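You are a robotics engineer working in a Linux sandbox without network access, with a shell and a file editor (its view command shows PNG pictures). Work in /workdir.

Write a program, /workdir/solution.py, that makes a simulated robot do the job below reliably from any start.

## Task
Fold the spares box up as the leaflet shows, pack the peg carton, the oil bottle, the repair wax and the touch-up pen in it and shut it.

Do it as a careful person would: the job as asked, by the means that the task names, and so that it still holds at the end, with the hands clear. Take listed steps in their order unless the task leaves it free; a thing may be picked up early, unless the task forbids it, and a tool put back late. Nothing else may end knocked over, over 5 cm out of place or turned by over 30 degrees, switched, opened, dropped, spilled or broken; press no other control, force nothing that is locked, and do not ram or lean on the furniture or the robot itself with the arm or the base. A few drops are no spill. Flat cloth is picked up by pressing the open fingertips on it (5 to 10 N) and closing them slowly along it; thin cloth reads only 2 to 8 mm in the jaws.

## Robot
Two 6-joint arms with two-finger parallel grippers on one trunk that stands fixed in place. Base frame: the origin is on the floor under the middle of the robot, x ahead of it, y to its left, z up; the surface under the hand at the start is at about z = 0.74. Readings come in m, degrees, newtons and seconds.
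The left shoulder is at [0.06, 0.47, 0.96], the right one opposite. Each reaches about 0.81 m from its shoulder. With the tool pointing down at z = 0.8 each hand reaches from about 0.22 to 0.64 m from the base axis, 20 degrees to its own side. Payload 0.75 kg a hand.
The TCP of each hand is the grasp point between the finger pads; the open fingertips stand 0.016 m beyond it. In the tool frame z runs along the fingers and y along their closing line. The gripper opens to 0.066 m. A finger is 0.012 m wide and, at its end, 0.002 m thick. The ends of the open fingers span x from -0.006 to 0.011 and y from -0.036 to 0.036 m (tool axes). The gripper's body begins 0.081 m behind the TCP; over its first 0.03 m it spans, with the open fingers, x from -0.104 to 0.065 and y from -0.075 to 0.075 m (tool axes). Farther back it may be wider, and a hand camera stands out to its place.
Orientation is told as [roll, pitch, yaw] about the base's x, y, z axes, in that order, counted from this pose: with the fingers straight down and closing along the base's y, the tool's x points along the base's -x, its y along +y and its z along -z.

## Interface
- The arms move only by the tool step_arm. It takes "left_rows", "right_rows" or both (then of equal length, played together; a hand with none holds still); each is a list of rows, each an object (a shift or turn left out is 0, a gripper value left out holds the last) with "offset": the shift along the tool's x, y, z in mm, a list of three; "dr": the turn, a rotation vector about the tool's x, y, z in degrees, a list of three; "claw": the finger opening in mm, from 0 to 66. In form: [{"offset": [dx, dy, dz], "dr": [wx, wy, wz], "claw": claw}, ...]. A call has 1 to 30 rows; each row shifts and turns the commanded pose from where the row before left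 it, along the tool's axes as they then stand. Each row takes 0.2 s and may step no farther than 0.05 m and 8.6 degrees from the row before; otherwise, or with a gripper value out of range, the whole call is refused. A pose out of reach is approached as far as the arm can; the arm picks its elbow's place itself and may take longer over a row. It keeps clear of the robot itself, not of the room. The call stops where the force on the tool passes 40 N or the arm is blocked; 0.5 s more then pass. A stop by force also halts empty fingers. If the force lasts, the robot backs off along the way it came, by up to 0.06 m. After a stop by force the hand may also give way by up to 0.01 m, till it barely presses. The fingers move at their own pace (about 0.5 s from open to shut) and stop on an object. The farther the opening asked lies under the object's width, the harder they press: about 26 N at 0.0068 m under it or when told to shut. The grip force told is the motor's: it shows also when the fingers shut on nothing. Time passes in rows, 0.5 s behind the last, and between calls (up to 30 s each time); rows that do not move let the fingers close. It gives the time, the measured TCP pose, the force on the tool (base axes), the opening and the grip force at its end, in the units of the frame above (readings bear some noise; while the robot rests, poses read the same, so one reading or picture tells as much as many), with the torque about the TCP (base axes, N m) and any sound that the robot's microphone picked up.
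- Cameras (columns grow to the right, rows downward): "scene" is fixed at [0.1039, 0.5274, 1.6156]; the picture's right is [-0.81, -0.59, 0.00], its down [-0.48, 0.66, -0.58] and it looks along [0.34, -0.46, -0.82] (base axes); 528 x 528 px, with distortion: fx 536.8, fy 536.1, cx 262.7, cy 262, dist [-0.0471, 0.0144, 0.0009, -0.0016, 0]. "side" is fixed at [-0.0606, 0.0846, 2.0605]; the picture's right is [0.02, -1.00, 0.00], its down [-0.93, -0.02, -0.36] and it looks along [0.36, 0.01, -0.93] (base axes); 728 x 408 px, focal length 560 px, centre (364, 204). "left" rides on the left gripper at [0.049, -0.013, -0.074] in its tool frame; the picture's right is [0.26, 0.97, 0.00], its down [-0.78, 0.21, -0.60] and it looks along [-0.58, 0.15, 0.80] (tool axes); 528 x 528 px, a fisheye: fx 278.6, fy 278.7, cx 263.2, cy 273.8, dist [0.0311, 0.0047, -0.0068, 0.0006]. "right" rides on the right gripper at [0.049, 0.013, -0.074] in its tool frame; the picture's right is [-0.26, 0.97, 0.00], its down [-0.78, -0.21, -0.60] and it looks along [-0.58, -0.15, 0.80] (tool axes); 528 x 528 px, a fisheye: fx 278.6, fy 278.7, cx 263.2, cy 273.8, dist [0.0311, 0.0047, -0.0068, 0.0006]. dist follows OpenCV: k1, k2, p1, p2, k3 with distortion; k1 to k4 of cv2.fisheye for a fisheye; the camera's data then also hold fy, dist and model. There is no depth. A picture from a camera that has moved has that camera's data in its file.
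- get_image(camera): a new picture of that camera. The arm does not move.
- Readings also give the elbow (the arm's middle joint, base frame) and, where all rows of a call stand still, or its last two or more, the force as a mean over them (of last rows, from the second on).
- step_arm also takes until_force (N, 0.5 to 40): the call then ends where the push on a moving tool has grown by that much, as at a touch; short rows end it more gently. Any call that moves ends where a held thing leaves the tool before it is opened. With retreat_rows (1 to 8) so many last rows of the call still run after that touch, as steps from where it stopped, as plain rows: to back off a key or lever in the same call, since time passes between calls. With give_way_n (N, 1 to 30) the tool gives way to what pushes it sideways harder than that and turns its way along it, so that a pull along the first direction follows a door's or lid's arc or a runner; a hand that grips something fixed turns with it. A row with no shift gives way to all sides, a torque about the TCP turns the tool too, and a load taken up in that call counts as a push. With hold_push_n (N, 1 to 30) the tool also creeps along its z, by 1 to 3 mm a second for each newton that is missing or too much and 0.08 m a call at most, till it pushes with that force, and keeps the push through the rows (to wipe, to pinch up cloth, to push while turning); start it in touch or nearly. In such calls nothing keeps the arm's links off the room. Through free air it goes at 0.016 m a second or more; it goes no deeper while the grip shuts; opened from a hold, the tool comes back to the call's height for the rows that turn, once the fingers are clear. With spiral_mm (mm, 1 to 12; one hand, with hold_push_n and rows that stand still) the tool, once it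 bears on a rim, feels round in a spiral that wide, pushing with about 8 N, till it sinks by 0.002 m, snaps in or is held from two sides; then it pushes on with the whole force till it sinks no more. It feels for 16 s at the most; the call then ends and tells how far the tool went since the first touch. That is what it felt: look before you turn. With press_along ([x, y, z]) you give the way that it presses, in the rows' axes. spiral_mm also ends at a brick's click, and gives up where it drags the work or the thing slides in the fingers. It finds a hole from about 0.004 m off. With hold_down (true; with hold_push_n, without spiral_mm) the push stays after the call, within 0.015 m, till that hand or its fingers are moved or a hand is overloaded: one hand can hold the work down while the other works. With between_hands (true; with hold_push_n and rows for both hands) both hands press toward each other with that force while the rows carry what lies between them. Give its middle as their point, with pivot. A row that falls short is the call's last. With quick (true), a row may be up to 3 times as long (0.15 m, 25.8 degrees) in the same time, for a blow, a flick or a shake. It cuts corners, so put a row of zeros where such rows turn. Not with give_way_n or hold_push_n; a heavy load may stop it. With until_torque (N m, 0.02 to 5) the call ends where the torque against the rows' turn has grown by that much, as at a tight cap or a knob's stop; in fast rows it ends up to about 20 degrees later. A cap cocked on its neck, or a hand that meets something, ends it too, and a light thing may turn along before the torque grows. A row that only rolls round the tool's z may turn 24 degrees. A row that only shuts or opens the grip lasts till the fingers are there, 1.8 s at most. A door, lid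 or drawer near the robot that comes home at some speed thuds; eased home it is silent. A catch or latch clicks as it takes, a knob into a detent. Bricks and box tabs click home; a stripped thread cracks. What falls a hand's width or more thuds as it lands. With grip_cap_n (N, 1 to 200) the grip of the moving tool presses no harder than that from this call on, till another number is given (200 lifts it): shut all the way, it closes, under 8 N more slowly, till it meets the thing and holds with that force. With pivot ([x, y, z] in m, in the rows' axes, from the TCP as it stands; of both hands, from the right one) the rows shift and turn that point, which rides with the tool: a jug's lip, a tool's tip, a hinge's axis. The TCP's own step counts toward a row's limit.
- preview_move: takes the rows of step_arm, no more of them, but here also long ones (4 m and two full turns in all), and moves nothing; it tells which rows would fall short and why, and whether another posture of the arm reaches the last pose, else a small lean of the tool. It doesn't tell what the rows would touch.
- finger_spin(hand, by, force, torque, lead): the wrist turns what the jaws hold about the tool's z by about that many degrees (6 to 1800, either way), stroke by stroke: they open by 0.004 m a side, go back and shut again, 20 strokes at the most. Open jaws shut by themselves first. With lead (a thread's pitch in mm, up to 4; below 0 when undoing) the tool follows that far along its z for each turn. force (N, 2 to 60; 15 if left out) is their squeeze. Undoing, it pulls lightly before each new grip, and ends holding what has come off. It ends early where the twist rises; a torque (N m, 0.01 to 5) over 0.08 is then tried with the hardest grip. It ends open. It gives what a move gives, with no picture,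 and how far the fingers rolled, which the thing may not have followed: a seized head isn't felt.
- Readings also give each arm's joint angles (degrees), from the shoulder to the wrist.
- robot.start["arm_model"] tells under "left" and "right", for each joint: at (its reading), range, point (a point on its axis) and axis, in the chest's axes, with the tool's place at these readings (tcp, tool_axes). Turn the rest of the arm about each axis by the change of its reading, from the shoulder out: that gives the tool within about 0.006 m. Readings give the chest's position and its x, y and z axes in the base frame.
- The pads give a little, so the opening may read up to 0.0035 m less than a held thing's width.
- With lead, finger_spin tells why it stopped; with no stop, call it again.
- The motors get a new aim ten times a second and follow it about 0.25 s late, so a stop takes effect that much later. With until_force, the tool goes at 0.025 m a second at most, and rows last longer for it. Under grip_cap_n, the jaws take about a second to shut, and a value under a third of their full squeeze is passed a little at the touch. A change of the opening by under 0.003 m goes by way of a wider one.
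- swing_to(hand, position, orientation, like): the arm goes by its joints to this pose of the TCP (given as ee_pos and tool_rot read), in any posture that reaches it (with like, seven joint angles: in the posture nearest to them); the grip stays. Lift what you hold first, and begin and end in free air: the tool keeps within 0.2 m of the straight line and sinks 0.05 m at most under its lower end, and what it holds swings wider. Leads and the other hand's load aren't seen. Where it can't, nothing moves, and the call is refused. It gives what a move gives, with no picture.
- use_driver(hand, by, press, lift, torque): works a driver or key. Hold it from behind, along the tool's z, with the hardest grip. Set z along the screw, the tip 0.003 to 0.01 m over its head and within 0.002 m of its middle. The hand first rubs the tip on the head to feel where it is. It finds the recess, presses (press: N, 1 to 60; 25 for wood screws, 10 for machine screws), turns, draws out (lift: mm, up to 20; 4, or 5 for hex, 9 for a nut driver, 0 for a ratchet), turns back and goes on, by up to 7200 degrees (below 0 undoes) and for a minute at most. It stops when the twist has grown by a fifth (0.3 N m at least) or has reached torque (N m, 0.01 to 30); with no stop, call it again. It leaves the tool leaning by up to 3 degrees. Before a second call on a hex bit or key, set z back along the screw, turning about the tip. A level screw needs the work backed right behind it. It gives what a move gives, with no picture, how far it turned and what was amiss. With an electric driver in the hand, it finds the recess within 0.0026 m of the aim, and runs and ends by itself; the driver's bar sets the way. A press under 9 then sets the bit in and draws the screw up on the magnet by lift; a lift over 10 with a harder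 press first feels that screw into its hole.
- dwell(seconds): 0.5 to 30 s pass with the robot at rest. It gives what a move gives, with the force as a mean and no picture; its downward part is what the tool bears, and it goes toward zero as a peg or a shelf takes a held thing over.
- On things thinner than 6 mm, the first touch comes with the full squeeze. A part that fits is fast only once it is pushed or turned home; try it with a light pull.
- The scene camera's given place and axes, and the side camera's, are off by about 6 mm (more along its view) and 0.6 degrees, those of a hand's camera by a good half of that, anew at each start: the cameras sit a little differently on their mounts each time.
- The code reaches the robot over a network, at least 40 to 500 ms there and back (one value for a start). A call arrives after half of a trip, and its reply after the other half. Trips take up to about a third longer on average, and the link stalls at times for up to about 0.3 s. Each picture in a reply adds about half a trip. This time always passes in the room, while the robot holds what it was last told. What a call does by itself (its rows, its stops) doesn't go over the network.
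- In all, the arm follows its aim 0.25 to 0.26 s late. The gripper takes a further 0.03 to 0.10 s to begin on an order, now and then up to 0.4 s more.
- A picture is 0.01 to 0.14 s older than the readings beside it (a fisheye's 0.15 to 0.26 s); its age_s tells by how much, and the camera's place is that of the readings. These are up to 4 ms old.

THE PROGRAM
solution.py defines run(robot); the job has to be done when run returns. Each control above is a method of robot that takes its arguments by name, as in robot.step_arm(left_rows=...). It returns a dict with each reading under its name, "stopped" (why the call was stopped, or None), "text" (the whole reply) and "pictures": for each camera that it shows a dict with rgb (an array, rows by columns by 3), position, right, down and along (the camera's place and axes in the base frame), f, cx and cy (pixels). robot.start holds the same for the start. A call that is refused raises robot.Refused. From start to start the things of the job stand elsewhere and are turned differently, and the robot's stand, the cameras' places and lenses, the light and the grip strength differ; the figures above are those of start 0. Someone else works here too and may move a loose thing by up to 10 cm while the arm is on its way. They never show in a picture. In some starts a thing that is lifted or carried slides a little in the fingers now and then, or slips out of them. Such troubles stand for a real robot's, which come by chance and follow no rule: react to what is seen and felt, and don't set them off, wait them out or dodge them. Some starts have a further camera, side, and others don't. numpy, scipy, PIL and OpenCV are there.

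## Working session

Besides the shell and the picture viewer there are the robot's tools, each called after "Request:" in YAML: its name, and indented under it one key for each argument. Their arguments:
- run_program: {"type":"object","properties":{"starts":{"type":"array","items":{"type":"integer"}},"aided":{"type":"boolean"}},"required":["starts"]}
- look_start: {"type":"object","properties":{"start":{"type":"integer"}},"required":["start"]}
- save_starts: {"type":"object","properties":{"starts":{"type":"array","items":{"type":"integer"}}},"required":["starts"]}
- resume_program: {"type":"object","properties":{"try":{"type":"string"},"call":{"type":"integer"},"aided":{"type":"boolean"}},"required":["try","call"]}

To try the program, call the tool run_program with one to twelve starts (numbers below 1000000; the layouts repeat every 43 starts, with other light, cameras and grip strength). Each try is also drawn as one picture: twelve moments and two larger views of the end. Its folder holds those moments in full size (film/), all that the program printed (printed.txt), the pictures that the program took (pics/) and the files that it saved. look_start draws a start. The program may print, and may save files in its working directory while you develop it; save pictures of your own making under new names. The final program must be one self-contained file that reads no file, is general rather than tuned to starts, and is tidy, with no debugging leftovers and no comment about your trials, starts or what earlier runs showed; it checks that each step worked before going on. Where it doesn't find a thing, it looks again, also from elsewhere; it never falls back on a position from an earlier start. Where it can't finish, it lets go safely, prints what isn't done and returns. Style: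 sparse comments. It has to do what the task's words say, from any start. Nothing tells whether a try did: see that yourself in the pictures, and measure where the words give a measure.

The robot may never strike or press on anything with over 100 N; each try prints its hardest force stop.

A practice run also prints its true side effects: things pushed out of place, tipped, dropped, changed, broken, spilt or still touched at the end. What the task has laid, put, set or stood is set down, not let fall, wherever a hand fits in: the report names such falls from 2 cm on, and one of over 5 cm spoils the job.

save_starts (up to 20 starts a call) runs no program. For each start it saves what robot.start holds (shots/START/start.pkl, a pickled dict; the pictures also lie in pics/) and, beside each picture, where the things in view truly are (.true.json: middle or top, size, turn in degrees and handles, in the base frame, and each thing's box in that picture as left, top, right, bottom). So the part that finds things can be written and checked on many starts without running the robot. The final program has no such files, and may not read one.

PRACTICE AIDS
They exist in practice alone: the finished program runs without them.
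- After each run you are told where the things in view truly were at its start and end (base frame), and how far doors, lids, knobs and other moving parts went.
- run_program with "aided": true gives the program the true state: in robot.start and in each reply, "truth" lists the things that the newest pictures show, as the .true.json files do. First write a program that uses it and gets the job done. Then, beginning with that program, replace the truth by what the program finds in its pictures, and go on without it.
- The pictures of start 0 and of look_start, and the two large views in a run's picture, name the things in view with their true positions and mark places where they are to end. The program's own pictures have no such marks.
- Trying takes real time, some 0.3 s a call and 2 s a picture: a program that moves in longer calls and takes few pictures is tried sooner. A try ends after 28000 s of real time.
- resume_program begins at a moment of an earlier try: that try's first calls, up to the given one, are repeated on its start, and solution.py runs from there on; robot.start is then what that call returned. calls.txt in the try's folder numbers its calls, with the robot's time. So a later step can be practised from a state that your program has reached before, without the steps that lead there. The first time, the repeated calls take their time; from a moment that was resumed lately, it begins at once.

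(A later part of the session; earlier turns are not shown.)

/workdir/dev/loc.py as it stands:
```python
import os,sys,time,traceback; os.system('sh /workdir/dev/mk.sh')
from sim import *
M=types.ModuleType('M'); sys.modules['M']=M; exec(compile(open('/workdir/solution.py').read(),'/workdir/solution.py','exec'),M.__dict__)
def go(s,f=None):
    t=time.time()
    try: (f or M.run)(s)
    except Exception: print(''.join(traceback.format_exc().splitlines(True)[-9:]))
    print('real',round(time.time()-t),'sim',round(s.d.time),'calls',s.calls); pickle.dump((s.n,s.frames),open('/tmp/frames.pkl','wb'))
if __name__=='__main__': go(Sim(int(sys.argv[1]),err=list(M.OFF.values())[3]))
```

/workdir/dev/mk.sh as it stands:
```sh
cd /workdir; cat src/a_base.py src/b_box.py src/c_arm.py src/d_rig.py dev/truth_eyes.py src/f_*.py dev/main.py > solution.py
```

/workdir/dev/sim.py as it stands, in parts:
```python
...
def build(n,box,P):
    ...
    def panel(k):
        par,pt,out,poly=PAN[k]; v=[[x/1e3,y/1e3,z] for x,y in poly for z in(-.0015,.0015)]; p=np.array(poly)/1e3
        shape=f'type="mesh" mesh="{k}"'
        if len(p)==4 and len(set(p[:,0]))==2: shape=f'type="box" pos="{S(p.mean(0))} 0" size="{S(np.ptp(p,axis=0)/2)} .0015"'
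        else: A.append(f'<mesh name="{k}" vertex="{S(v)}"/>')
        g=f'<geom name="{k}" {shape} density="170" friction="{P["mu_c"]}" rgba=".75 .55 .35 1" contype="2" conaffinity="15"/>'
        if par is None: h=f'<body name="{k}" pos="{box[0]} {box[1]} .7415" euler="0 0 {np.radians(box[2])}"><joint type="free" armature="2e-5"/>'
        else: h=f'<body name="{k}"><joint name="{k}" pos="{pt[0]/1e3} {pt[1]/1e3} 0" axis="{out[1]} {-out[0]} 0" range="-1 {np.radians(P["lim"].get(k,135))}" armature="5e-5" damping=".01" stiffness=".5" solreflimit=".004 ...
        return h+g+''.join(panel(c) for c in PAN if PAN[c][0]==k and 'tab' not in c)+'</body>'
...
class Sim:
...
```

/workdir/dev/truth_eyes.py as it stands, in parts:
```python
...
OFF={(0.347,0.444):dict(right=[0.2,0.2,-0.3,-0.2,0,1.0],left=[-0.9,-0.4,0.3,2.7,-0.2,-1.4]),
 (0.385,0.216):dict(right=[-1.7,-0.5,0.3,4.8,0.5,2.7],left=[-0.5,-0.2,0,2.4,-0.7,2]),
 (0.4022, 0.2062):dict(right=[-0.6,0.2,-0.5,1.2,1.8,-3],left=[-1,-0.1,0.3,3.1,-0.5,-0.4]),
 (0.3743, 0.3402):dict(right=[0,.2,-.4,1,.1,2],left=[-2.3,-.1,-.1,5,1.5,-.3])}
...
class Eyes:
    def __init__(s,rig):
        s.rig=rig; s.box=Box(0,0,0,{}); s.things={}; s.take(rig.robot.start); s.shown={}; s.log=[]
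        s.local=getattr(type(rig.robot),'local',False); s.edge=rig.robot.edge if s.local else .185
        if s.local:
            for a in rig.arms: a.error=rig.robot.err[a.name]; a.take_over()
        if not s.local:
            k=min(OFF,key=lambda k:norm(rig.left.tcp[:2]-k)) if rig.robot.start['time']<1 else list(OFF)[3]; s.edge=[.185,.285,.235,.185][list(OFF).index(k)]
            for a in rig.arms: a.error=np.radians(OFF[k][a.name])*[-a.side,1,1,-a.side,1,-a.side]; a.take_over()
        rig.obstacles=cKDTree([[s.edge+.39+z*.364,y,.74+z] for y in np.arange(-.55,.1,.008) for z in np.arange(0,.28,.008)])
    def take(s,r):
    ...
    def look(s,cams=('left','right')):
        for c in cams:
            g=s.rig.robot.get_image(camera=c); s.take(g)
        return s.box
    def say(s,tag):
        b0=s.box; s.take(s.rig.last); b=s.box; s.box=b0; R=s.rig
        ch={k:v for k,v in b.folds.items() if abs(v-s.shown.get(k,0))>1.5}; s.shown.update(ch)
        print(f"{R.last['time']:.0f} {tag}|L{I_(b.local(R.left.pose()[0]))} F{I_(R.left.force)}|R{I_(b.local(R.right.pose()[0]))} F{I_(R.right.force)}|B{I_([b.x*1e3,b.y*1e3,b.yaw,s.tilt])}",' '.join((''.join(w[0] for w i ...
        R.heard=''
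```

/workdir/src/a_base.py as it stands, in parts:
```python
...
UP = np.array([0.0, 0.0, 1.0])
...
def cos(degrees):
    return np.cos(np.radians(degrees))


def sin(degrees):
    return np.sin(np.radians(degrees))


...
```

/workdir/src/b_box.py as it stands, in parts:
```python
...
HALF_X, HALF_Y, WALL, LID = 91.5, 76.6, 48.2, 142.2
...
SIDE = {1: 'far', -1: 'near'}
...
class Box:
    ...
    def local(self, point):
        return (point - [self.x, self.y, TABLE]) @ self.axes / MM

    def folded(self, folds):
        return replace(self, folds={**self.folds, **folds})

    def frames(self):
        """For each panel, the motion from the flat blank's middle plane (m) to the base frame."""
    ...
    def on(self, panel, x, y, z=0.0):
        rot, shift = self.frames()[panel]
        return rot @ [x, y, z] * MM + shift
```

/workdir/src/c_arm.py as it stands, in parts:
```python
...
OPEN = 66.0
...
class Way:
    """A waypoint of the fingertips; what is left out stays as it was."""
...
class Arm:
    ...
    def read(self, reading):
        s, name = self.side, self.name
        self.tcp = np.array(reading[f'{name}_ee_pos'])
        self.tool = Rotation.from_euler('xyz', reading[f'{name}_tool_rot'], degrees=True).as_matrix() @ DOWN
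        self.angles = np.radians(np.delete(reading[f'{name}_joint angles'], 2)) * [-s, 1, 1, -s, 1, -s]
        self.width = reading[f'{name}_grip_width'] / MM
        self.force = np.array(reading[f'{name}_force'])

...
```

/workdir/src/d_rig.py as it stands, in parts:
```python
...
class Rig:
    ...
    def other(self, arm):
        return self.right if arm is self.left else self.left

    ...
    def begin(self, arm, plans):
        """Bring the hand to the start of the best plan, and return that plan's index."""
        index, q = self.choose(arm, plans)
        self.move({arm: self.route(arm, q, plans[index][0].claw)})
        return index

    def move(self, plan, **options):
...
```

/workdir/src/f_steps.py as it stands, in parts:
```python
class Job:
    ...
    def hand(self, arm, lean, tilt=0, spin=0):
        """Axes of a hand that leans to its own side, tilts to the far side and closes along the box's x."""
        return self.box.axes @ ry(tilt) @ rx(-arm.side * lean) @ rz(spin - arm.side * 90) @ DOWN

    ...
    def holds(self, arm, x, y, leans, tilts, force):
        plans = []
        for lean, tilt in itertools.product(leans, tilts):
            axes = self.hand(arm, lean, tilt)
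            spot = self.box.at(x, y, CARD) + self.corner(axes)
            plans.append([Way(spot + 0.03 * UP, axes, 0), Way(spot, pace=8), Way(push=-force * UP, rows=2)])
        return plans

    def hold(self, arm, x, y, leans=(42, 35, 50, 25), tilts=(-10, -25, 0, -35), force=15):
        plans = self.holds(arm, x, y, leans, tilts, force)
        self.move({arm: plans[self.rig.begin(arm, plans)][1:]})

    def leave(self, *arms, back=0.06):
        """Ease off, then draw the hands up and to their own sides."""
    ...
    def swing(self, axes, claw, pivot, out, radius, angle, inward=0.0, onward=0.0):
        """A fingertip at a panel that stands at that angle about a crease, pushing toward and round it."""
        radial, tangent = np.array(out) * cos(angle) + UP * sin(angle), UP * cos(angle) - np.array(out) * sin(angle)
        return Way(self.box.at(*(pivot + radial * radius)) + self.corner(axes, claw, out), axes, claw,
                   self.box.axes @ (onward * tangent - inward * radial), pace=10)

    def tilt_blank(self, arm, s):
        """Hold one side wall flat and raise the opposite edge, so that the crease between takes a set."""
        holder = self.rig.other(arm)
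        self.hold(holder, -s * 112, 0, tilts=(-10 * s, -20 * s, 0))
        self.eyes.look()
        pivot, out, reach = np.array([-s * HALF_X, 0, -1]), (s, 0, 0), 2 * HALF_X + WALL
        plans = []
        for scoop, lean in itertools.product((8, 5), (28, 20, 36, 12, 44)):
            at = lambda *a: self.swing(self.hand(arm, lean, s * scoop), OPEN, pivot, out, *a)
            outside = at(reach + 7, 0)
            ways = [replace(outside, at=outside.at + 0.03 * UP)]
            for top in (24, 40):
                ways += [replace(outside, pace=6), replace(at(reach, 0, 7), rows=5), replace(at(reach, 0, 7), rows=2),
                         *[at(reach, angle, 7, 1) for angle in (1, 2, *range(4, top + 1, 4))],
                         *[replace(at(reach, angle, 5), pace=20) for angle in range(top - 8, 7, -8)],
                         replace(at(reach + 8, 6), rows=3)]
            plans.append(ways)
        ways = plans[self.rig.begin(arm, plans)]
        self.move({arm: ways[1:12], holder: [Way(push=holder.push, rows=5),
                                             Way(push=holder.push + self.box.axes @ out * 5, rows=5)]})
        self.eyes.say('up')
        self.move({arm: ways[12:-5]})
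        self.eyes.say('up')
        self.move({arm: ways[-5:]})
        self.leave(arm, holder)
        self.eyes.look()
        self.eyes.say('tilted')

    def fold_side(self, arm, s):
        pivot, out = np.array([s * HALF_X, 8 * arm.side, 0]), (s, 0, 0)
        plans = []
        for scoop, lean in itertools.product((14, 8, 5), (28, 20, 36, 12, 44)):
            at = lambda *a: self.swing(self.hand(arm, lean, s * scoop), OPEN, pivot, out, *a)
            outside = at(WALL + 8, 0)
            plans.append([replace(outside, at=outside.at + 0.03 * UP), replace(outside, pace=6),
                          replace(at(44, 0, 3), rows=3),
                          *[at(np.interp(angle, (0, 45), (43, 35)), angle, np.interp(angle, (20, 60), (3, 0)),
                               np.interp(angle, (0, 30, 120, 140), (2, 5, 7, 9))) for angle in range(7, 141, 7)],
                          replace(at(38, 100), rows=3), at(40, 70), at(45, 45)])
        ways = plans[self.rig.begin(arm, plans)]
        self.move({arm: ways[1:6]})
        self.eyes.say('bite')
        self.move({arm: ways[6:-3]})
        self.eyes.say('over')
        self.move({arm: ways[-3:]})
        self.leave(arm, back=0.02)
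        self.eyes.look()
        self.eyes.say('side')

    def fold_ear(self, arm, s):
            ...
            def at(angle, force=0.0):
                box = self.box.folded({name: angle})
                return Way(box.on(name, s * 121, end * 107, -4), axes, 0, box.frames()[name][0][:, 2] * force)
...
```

```bash
cd /workdir; python3 - <<'E'
s=open('src/f_steps.py').read()
a=s.index("    def tilt_blank"); b=s.index("    def fold_side")
s=s[:a]+'''    def raise_edge(self, arm, hands, pivot, out, reach, tops, force):
        """Push a fingertip against the card's edge and swing it up, each time from deeper under it."""
        holder, plans = self.rig.other(arm), []
        for axes in hands:
            at = lambda *a: self.swing(axes, OPEN, np.array([*pivot, -1]), out, *a)
            outside = at(reach + 7, 0)
            ways = [replace(outside, at=outside.at + 0.03 * UP)]
            for top in tops:
                ways += [replace(outside, pace=6), replace(at(reach, 0, force), rows=5),
                         replace(at(reach, 0, force), rows=2),
                         *[at(reach, angle, force, 280 / reach) for angle in (1, 2, *range(4, top + 1, 4))],
                         *[replace(at(reach, angle, force * 0.6), pace=20) for angle in range(top - 8, 7, -8)],
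                         replace(at(reach + 8, 6), rows=3)]
            plans.append(ways)
        ways = plans[self.rig.begin(arm, plans)]
        self.move({arm: ways[1:6+tops[0]//4], holder: [Way(push=holder.push, rows=5),
                                           Way(push=holder.push + self.box.axes @ out * force / 2, rows=5)]})
        self.eyes.say('up')
        self.move({arm: ways[6+tops[0]//4:]})
        self.leave(arm)

    def tilt_blank(self, arm, s):
        """Hold one side wall flat and raise the opposite edge, so that the crease between takes a set."""
        holder = self.rig.other(arm)
        self.hold(holder, -s * 112, 0, tilts=(-10 * s, -20 * s, 0))
        self.eyes.look()
        hands = [self.hand(arm, lean, s * scoop) for scoop in (8, 5) for lean in (28, 20, 36, 12, 44)]
        flat = self.box.folds.get(f'{SIDE[s]} side', 0) < 5
        self.raise_edge(arm, hands, (-s * HALF_X, 0), (s, 0, 0), 2 * HALF_X + WALL, (24, 40)[not flat:], 7 if flat else 4)
        self.leave(holder)
        self.eyes.look()
        self.eyes.say('tilted')

    def ease_front(self):
        L = self.left
        hands = [self.hand(L, 8, tilt, spin) for tilt in (-15, -25, -35) for spin in (-90, 90)]
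        self.raise_edge(L, hands, (0, HALF_Y), (0, 1, 0), 99.2, (20, 48), 7)
        self.eyes.look()
        self.eyes.say('eased')

    def curl_front(self):
        """Raise the front wall and curl its top over, leaving the left hand pressing on it."""
        L, plans = self.left, []
        rest = self.box.folds.get('front', 0)
        stages = np.array([[rest, 0, -3, 0], [40, 4, -3.5, 0.5], [60, 8, -3.5, 0], [85, 14, -4, -2], [93, 28, -2.5, -6],
                           [93, 42, -1, -7], [92, 52, 0, -7]])
        for lean, tilt in itertools.product((42, 50, 35), (-20, -30, -10)):
            axes = self.hand(L, lean, tilt)
            face = self.box.axes @ [0, sin(lean - 22), cos(lean - 22)]
            ways = []
            for front, curl, push_y, push_z in ndimage.zoom(stages, (19 / 7, 1), order=1):
                box = self.box.folded({'front': front, 'rim': curl, 'inner': curl})
                slope = box.frames()['inner'][0][:, 1] if front + 2 * curl > 112 - lean else face
                ways.append(Way(box.on('inner', -50, 177, -1.5) - 0.016 * slope + axes[:, 0] * 0.0055, axes, 0,
                                self.box.axes @ [0, push_y, push_z], pace=10))
            outside = Way(ways[0].at + self.box.axes @ [0, 0.012, 0], axes, 0, pace=10)
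            plans.append([replace(outside, at=outside.at + 0.04 * UP), outside, *ways])
        ways = plans[self.rig.begin(L, plans)]
        for part in (ways[1:6], ways[6:12], ways[12:15], ways[15:18], ways[18:]):
            self.move({L: part})
            self.eyes.say('curl')

    def lock_front(self):
        """Take the curled top between the right fingers and squeeze its tabs home."""
        L, R, plans = self.left, self.right, []
        self.leave(R, back=0.02)
        for x, tilt, spin in itertools.product((35, 50), (0, 10, -10), (-90, 90)):
            axes = self.hand(R, 3, tilt, spin)
            ways = []
            for curl in (52, 58, 64, 69, 74, 79, 84):
                inner = self.box.local(self.box.folded({'front': 90, 'rim': curl, 'inner': curl}).on('inner', x, 163, -1.5))
                claw = HALF_Y + 2 - inner[1]
                ways.append(Way(self.box.at(x, inner[1] + claw / 2, inner[2]), axes, claw,
                                -8 * sin(2 * curl) * UP, rows=2))
            first = Way(ways[0].at + self.box.axes @ [0, 0.008, 0], axes, ways[0].claw + 16, pace=8)
            plans.append([replace(first, at=first.at + 0.03 * UP), first, *ways])
        ways = plans[self.rig.begin(R, plans)]
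        self.eyes.say('over')
        self.move({R: ways[1:3]})
        self.eyes.say('taken')
        self.leave(L)
        self.eyes.say('left')
        for part in (ways[3:5], ways[5:7], ways[7:]):
            self.move({R: part})
            self.eyes.say('roll')
        self.move({R: [Way(ways[-1].at + self.box.axes @ [0, 0.003, 0], claw=0, rows=4)]})
        self.eyes.say(f'squeeze {R.width:.1f}')
        self.move({R: [Way(claw=30, rows=2)]})
        self.eyes.say('open')

'''+s[b:]
s=s.replace("self.box.folded({name: angle})","self.box.folded({name: angle, f'{SIDE[s]} side': np.interp(angle, (-28, 30), (side, 85))})").replace("        plans = []\n        for tilt, lean in itertools.product((0, -12","        plans, side = [], self.box.folds[f'{SIDE[s]} side']\n        for tilt, lean in itertools.product((0, -12")
open('src/f_steps.py','w').write(s)
for f in('dev/sim.py',):
    s=open(f).read(); s=s.replace("e+.39+","e+.38+").replace("(.35)","(.47)").replace("0 .35 0","0 .47 0").replace("get(k,135)","get(k,147)"); open(f,'w').write(s)
s=open('dev/truth_eyes.py').read(); s=s.replace(".39+z*.364",".38+z*.5"); open('dev/truth_eyes.py','w').write(s)
s=open('dev/loc.py').read()
s=s[:s.index("if __name__")]+'''F1={f'{a} {b}':(72,138) for a in('far','near') for b in('side','front ear','back ear')}
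F2={**{k:(90 if 'back' not in k else 72,138) for k in F1},'front':(90,95),'rim':(90,90),'inner':(90,90)}
if __name__=='__main__': go(Sim(int(sys.argv[1]),err=list(M.OFF.values())[3],**eval('dict(%s)'%''.join(sys.argv[2:]))))
'''
open('dev/loc.py','w').write(s)
E
cp dev/main.py dev/main1.py; cat > dev/main.py <<'E'
def run(robot):
    j=Job(robot); j.eyes.look(); L,R=j.left,j.right
    j.hold(R,0,-5,leans=(35,42,25),tilts=(0,10,-10)); j.eyes.look()
    j.ease_front()
    if j.box.folds['front']<10: return
    j.curl_front(); j.eyes.look(('right',)); j.lock_front(); j.leave(R); j.eyes.look(); j.eyes.say('end')
E
C=1 python3 dev/loc.py 16 "box=(.399,-.109,-7),folds=F1"
```

```text
24 up|L3,137,39 F0,8,0|R0,-1,6 F-1,-4,15|B399,-109,-7,0 front11 rim8 inner8 fs72 ffe72 fbe72 ns72 nfe72 nbe72  base/Rf1:7 base/Rf2:7 inner/Lf2:7
35 eased|L-3,211,109 F2,-2,-2|R0,0,6 F0,-3,14|B399,-109,-7,0 rim2 inner0  base/Rf1:7 base/Rf2:7
real 4 sim 36 calls 8
```

```bash
cd /workdir; ls; ls src dev; cat src/a_base.py src/b_box.py
```

```text
dev
pics
runs
shots
solution.py
src
start0
v
dev:
dry.py
film.py
fit0.py
hand.py
kin.py
lib0.py
lib1.py
loc.py
main.py
main1.py
mk.sh
mont.py
sim.py
top.py
truth_eyes.py
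u.py

src:
a_base.py
b_box.py
c_arm.py
d_rig.py
f_steps.py
"""Fold the spares box, pack the four spares in it and shut it."""
import itertools
from dataclasses import dataclass, replace

import cv2
import numpy as np
from scipy import ndimage
from scipy.optimize import least_squares
from scipy.spatial import ConvexHull, cKDTree
from scipy.spatial.transform import Rotation

TABLE = 0.74
MM = 0.001
UP = np.array([0.0, 0.0, 1.0])


class Failed(Exception):
    """A step did not work."""


def turn(vector):
    return cv2.Rodrigues(np.asarray(vector, float))[0]


def turn_between(a, b):
    return Rotation.from_matrix(a.T @ b).as_rotvec()


def rx(degrees):
    return turn(np.radians([degrees, 0, 0]))


def ry(degrees):
    return turn(np.radians([0, degrees, 0]))


def rz(degrees):
    return turn(np.radians([0, 0, degrees]))


def cos(degrees):
    return np.cos(np.radians(degrees))


def sin(degrees):
    return np.sin(np.radians(degrees))


def norm(v):
    return np.linalg.norm(v, axis=-1)


def unit(v):
    v = np.asarray(v, float)
    return v / (norm(v)[..., None] + 1e-12)


def corners(xs, ys, zs):
    return np.array(list(itertools.product(xs, ys, zs)), float)


# The box's frame, in mm: x to the far side wall, y to the front wall, z up from the table.
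CARD = 3.0
HALF_X, HALF_Y, WALL, LID = 91.5, 76.6, 48.2, 142.2


def mirrored(half):
    return half + [(-x, y) for x, y in reversed(half)]


def blank_panels():
    """Each panel's parent, crease (a point, and the way out from it) and flat outline."""
    panels = {
        'base': (None, (0, 0), (1, 0), mirrored([(91.5, -76.6), (91.5, 76.6)])),
        'front': ('base', (0, 76.6), (0, 1), mirrored([(92.5, 76.6), (92.5, 124.8)])),
        'rim': ('front', (0, 124.8), (0, 1), mirrored([(88.8, 124.8), (88.8, 131.4)])),
        'inner': ('rim', (0, 131.4), (0, 1), mirrored([(88.8, 131.4), (85.8, 175.8)])),
        'back': ('base', (0, -76.6), (0, -1), mirrored([(92.5, -124.8), (92.5, -76.6)])),
        'lid': ('back', (0, -124.8), (0, -1), mirrored([(87.7, -267), (87.7, -124.8)])),
        'flap': ('lid', (0, -267), (0, -1), mirrored([(71, -307), (82, -267)])),
    }
    for s, tag in ((1, 'far'), (-1, 'near')):
        for name, parent, point, out, outline in (
            ('side', 'base', (91.5, 0), (1, 0), [(91.5, -73.3), (139.8, -73.3), (139.8, 73.3), (91.5, 73.3)]),
            ('front ear', f'{tag} side', (116, 73.3), (0, 1),
             [(94.5, 73.3), (137.6, 73.3), (137.6, 112.5), (127.5, 131.7), (94.5, 131.7)]),
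            ('back ear', f'{tag} side', (116, -73.3), (0, -1),
             [(94.5, -127.2), (128, -127.2), (137.6, -109), (137.6, -73.3), (94.5, -73.3)]),
            ('wing', 'lid', (87.7, -195), (1, 0),
             [(87.7, -259.5), (127.2, -245), (127.2, -172), (116, -151), (104, -138), (96, -132), (87.7, -130)]),
            ('tab', 'inner', (50, 175.8), (0, 1), [(31, 175.8), (69, 175.8), (65, 178.6), (35, 178.6)]),
        ):
            panels[f'{tag} {name}'] = (parent, (s * point[0], point[1]), (s * out[0], out[1]),
                                       [(s * x, y) for x, y in outline[::s]])
    return panels


PANELS = blank_panels()
SIDE = {1: 'far', -1: 'near'}


@dataclass
class Box:
    x: float
    y: float
    yaw: float
    folds: dict

    @property
    def axes(self):
        return rz(self.yaw)

    def at(self, x, y, z):
        return np.array([self.x, self.y, TABLE]) + self.axes @ [x, y, z] * MM

    def local(self, point):
        return (point - [self.x, self.y, TABLE]) @ self.axes / MM

    def folded(self, folds):
        return replace(self, folds={**self.folds, **folds})

    def frames(self):
        """For each panel, the motion from the flat blank's middle plane (m) to the base frame."""
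        frames = {None: (self.axes, self.at(0, 0, CARD / 2))}
        for name, (parent, point, out, _) in PANELS.items():
            rot, shift = frames[parent]
            fold = turn(np.radians(self.folds.get(name, 0.0)) * np.array([out[1], -out[0], 0.0]))
            pivot = np.array([*point, 0.0]) * MM
            frames[name] = (rot @ fold, shift + rot @ (pivot - fold @ pivot))
        return frames

    def on(self, panel, x, y, z=0.0):
        rot, shift = self.frames()[panel]
        return rot @ [x, y, z] * MM + shift
```

```bash
cd /workdir; cat src/c_arm.py src/d_rig.py
```

```text
TIP = np.array([0.0025, 0.0, 0.016])
UPPER_ARM = np.array([0.0595, 0.0, 0.3])
FOREARM, HAND = 0.3, 0.1998
LOW = np.radians([-170, -100, 12, -168, -100, -168])
HIGH = np.radians([170, 67.5, 172, 168, 121, 168])
STIFFNESS = np.array([55, 265, 240, 40, 125, 10.0])
FRICTION = np.radians([0.2, 0.92, 0.45, 0.25, 0.3, 0.3])
SAG = np.radians([0, 0.3, 0, 0, 0.15, 0])
DOWN = np.diag([-1.0, 1.0, -1.0])
OPEN = 66.0


def hand_parts(side, claw):
    """Convex parts of a hand, from the middle between its fingertips."""
    finger = np.vstack([corners((-3, 8), (0, 2.2), [16]), corners((-20, 16), (3, 18), [-20]),
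                        corners((-31, 25), (6, 27), [-50]), corners((-22, 17), (7, 27), [-78])]) + [0, claw / 2, 0]
    parts = [
        finger, finger * [1, -1, 1],
        corners((-20, 15), (-75, 75), (-103, -79)),
        corners((-35, 20), (-25, 25), (-135, -100)),
        corners((-70, -30), (-12, 12), (-130, -110)),
        np.array([[x, y, z] for x, z in ((-117, -118), (-100, -91), (-62, -110), (-78, -138)) for y in (-22, 22)]),
        corners((40, 65), (-13 * side - 11, -13 * side + 11), (-97, -74)),
        np.array([[34 * cos(a), 34 * sin(a), z] for a in range(0, 360, 45) for z in (-135, -222)]),
    ]
    return [part * MM - TIP for part in parts]


@dataclass
class Way:
    """A waypoint of the fingertips; what is left out stays as it was."""
    at: np.ndarray = None
    axes: np.ndarray = None
    claw: float = None
    push: tuple = (0, 0, 0)
    rows: int = 1
    pace: float = 30
    by_joints: np.ndarray = None


class Arm:
    def __init__(self, name, reading):
        self.name = name
        self.side = 1 if name == 'left' else -1
        self.shoulder = np.array([0.06, 0.47 * self.side, 0.96])
        self.error = np.zeros(6)
        self.claw = OPEN
        self.read(reading)
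        self.take_over()

    def read(self, reading):
        s, name = self.side, self.name
        self.tcp = np.array(reading[f'{name}_ee_pos'])
        self.tool = Rotation.from_euler('xyz', reading[f'{name}_tool_rot'], degrees=True).as_matrix() @ DOWN
        self.angles = np.radians(np.delete(reading[f'{name}_joint angles'], 2)) * [-s, 1, 1, -s, 1, -s]
        self.width = reading[f'{name}_grip_width'] / MM
        self.force = np.array(reading[f'{name}_force'])

    def take_over(self):
        """Go on from the measured pose."""
        self.command = (self.tcp, self.tool)
        self.joints = self.angles + self.error
        self.slack = np.zeros(6)
        self.trim = np.zeros(6)
        self.push = np.zeros(3)

    def forward(self, q):
        frames = [rz(np.degrees(q[0]))]
        for axis, angle in zip((ry, ry, rz, ry, rz), np.degrees(q[1:])):
            frames.append(frames[-1] @ axis(angle))
        elbow = self.shoulder + frames[1] @ UPPER_ARM
        wrist = elbow + frames[2][:, 2] * FOREARM
        tip = wrist + frames[5] @ (TIP + HAND * UP)
        axes = np.array([frame[:, k] for frame, k in zip(frames, (2, 1, 1, 2, 1, 2))])
        levers = np.cross(axes, tip - [self.shoulder, self.shoulder, elbow, wrist, wrist, wrist])
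        return tip, frames[5], levers

    def inverse(self, tip, axes, like):
        """The joint angles nearest to the given ones, or None."""
        d = tip - axes @ (TIP + HAND * UP) - self.shoulder
        upper, far = norm(UPPER_ARM), norm(d)
        if far > upper + FOREARM - 0.002:
            return None
        slope = np.arctan2(np.hypot(d[0], d[1]), d[2])
        q0 = np.arctan2(d[1], d[0])
        q1 = slope - np.arccos((upper ** 2 + far ** 2 - FOREARM ** 2) / (2 * upper * far))
        q1 -= np.arctan2(UPPER_ARM[0], UPPER_ARM[2])
        q2 = slope + np.arccos((FOREARM ** 2 + far ** 2 - upper ** 2) / (2 * FOREARM * far)) - q1
        w = (rz(np.degrees(q0)) @ ry(np.degrees(q1 + q2))).T @ axes
        options = [np.array([q0, q1, q2, np.arctan2(s * w[1, 2], s * w[0, 2]), s * np.arccos(np.clip(w[2, 2], -1, 1)),
                             np.arctan2(s * w[2, 1], -s * w[2, 0])]) for s in (1, -1)]
        options = [q for q in options if np.all(q > LOW) and np.all(q < HIGH)]
        return min(options, key=lambda q: norm(q - like), default=None)

    def pose(self, error=None):
        """Where the fingertips truly are, and the hand's axes."""
        told, told_axes, _ = self.forward(self.angles)
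        tip, axes, _ = self.forward(self.angles + (self.error if error is None else error))
        return tip + self.tcp + self.tool @ TIP - told, axes @ told_axes.T @ self.tool

    def aim(self):
        return self.forward(self.joints)[:2]

    def path(self, ways, q=None, claw=None):
        """Joint angles, opening and push for each row, or None where the arm can't follow."""
        q, claw, push = self.joints if q is None else q, self.claw if claw is None else claw, self.push
        steps = []
        for way in ways:
            q0, (tip, axes, _) = q, self.forward(q)
            claw = claw if way.claw is None else way.claw
            if way.by_joints is not None:
                poses = [self.forward(q0 + (way.by_joints - q0) * t) for t in np.linspace(0, 1, 7)]
                shift = 6 * max(norm(a[0] - b[0]) for a, b in zip(poses, poses[1:]))
                spin = 6 * max(norm(turn_between(a[1], b[1])) for a, b in zip(poses, poses[1:]))
                spin = max(spin, np.abs(way.by_joints - q0).max() / 2)
            else:
                line = np.zeros(3) if way.at is None else way.at - tip
                twist = np.zeros(3) if way.axes is None else turn_between(axes, way.axes)
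                shift, spin = norm(line), norm(twist)
            count = int(np.ceil(max(way.rows, shift / MM / way.pace, np.degrees(spin) / 6.5)))
            for t in np.arange(1, count + 1) / count:
                if way.by_joints is not None:
                    q = q0 + (way.by_joints - q0) * t
                else:
                    before, q = q, self.inverse(tip + line * t, axes @ turn(twist * t), q)
                    if q is None or np.abs(q - before).max() > 0.6:
                        return None
                steps.append((q, claw, push + (way.push - push) * t))
            push = np.array(way.push, float)
        return steps

    def rows(self, steps):
        """Rows that make up for the joints' friction, their softness and their reading errors."""
        rows = []
        for i, (q, claw, push) in enumerate(steps):
            self.slack = np.clip(self.slack + (q - self.joints) / np.radians(0.25), -1, 1) * (i < len(steps) - 1)
            self.joints, self.claw, self.push = q, claw, push
            load = self.forward(q)[2] @ push / STIFFNESS
            tip, axes, _ = self.forward(q - self.error - SAG + FRICTION * self.slack + load + self.trim)
            tcp, (last, last_axes) = tip - axes @ TIP, self.command
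            shift = last_axes.T @ (tcp - last)
            twist = turn_between(last_axes, axes)
            share = 1 / max(1, norm(shift) / 0.049, np.degrees(norm(twist)) / 8.5)
            rows.append({'offset': (shift * share / MM).tolist(), 'dr': np.degrees(twist * share).tolist(),
                         'claw': float(claw)})
            self.command = (last + last_axes @ shift * share, last_axes @ turn(twist * share))
        return rows


PLATFORM_X, PLATFORM_Z = 0.18, 0.84
CRUISE = 0.88


def surface_points(vertices, spacing):
    points = []
    for triangle in vertices[ConvexHull(vertices).simplices]:
        n = int(norm(triangle - np.roll(triangle, 1, 0)).max() / spacing) + 1
        points.append(np.array([(i, j, n - i - j) for i in range(n + 1) for j in range(n + 1 - i)]) @ triangle / n)
    points = np.vstack(points)
    return np.vstack([points[np.unique(np.round(points / spacing), axis=0, return_index=True)[1]], vertices])


class Rig:
    """Plans and plays the moves of both arms."""

    def __init__(self, robot):
        self.robot = robot
        self.left, self.right = Arm('left', robot.start), Arm('right', robot.start)
        self.arms = (self.left, self.right)
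        self.skins = {(arm, claw): np.vstack([surface_points(part, 0.012) for part in hand_parts(arm.side, claw)])
                      for arm in self.arms for claw in (0, 33, 66)}
        self.obstacles = None
        self.heard = ''

    def other(self, arm):
        return self.right if arm is self.left else self.left

    def skin(self, arm, q, claw):
        tip, axes, _ = arm.forward(q)
        return self.skins[arm, 33 * round(claw / 33)] @ axes.T + tip

    def clearance(self, arm, steps, beside=None):
        """The least room that the hand has on its way, less what it should keep free."""
        other = self.other(arm)
        beside = cKDTree(self.skin(other, *(beside or (other.joints, other.claw))))
        room = 0.02
        for q, claw, push in steps[::-2]:
            points = self.skin(arm, q, claw)
            told = self.skin(arm, q - arm.error + arm.forward(q)[2] @ push / STIFFNESS, claw)
            body = points[self.skins[arm, 33 * round(claw / 33)][:, 2] < -0.06]
            room = min(room, np.maximum(told[:, 0] - PLATFORM_X, told[:, 2] - PLATFORM_Z).min() - 0.002,
                       body[:, 2].min() - TABLE - 0.006,
                       beside.query(points, distance_upper_bound=0.04)[0].min() - 0.014)
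            if self.obstacles is not None:
                room = min(room, self.obstacles.query(points, distance_upper_bound=0.04)[0].min() - 0.008)
        return room

    def choose(self, arm, plans, beside=None):
        """The first plan with good room, else the roomiest: its index and its first joint angles."""
        best = (-0.006, None, None)
        for index, ways in enumerate(plans):
            for like in (arm.joints * [1, 1, 1, 0, 0, 1] + [0, 0, 0, 0, pitch, 0] for pitch in (9, -9)):
                q = arm.inverse(ways[0].at, ways[0].axes, like)
                steps = None if q is None else arm.path(ways, q)
                if steps is None:
                    continue
                bend = min(abs(np.degrees(step[0][4])) for step in steps)
                room = min(self.clearance(arm, steps, beside), (bend - 12) * MM)
                if room > 0.005:
                    return index, q
                best = max(best, (room, index, q), key=lambda option: option[0])
        if best[1] is None:
            raise Failed(f'the {arm.name} hand has no free way')
        return best[1:]

    def route(self, arm, goal, claw):
        """Waypoints to the given joint angles, over the work and past the other hand."""
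        tip, axes = arm.aim()
        end, end_axes, _ = arm.forward(goal)
        best = (-0.008, None)
        for height, back in itertools.product((CRUISE - 0.04, CRUISE, CRUISE + 0.05, CRUISE + 0.1), (0, 0.04, 0.09)):
            over = [np.array([p[0], p[1] + back * arm.side, max(p[2], height)]) for p in (tip, end)]
            down = arm.path([Way(over[1])], goal)
            if down is None:
                continue
            ways = [Way(over[0]), Way(by_joints=down[-1][0], claw=claw, pace=40), Way(end, end_axes)]
            up, steps = arm.path(ways[:1]), arm.path(ways)
            if steps is None:
                continue
            low = min(self.skin(arm, q, opening)[:, 2].min() for q, opening, _ in arm.path(ways[1:2], up[-1][0]))
            room = min(self.clearance(arm, steps[1:-1]), low - CRUISE + 0.055)
            if room > 0:
                return ways
            best = max(best, (room, ways), key=lambda option: option[0])
        if best[1] is None:
            raise Failed(f'the {arm.name} hand has no route')
        return best[1]

    def begin(self, arm, plans):
        """Bring the hand to the start of the best plan, and return that plan's index."""
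        index, q = self.choose(arm, plans)
        self.move({arm: self.route(arm, q, plans[index][0].claw)})
        return index

    def move(self, plan, **options):
        paths = {arm: arm.path(ways) for arm, ways in plan.items()}
        if any(steps is None for steps in paths.values()):
            raise Failed('a pose is out of reach')
        count = max(map(len, paths.values())) + 2
        for first in range(0, count, 30):
            rows = {f'{arm.name}_rows': arm.rows((steps + steps[-1:] * count)[first:min(first + 30, count)])
                    for arm, steps in paths.items()}
            self.take(self.robot.step_arm(**rows, **options))

    def take(self, reading):
        self.last = reading
        for arm in self.arms:
            arm.read(reading)
        self.heard += ' '.join(str(value) for key, value in reading.items() if 'sound' in key or 'heard' in key)
        short = [f'{key}: {value}' for key, value in reading.items() if 'out of reach' in key]
        if reading['stopped'] or short:
            for arm in self.arms:
                arm.take_over()
            raise Failed(reading['stopped'] or short[0])

    def correct(self, arm, along=np.eye(3), most=6.0):
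        """Take up what the fingertips lag behind their aim, as far as so many newtons explain."""
        levers = arm.forward(arm.joints)[2]
        lag = along.T @ along @ (arm.aim()[0] - arm.pose()[0])
        force = along.T @ along @ np.linalg.solve(levers.T / STIFFNESS @ levers + 1e-4 * np.eye(3), lag)
        arm.trim = arm.trim + levers @ force / max(1, norm(force) / most) / STIFFNESS
```

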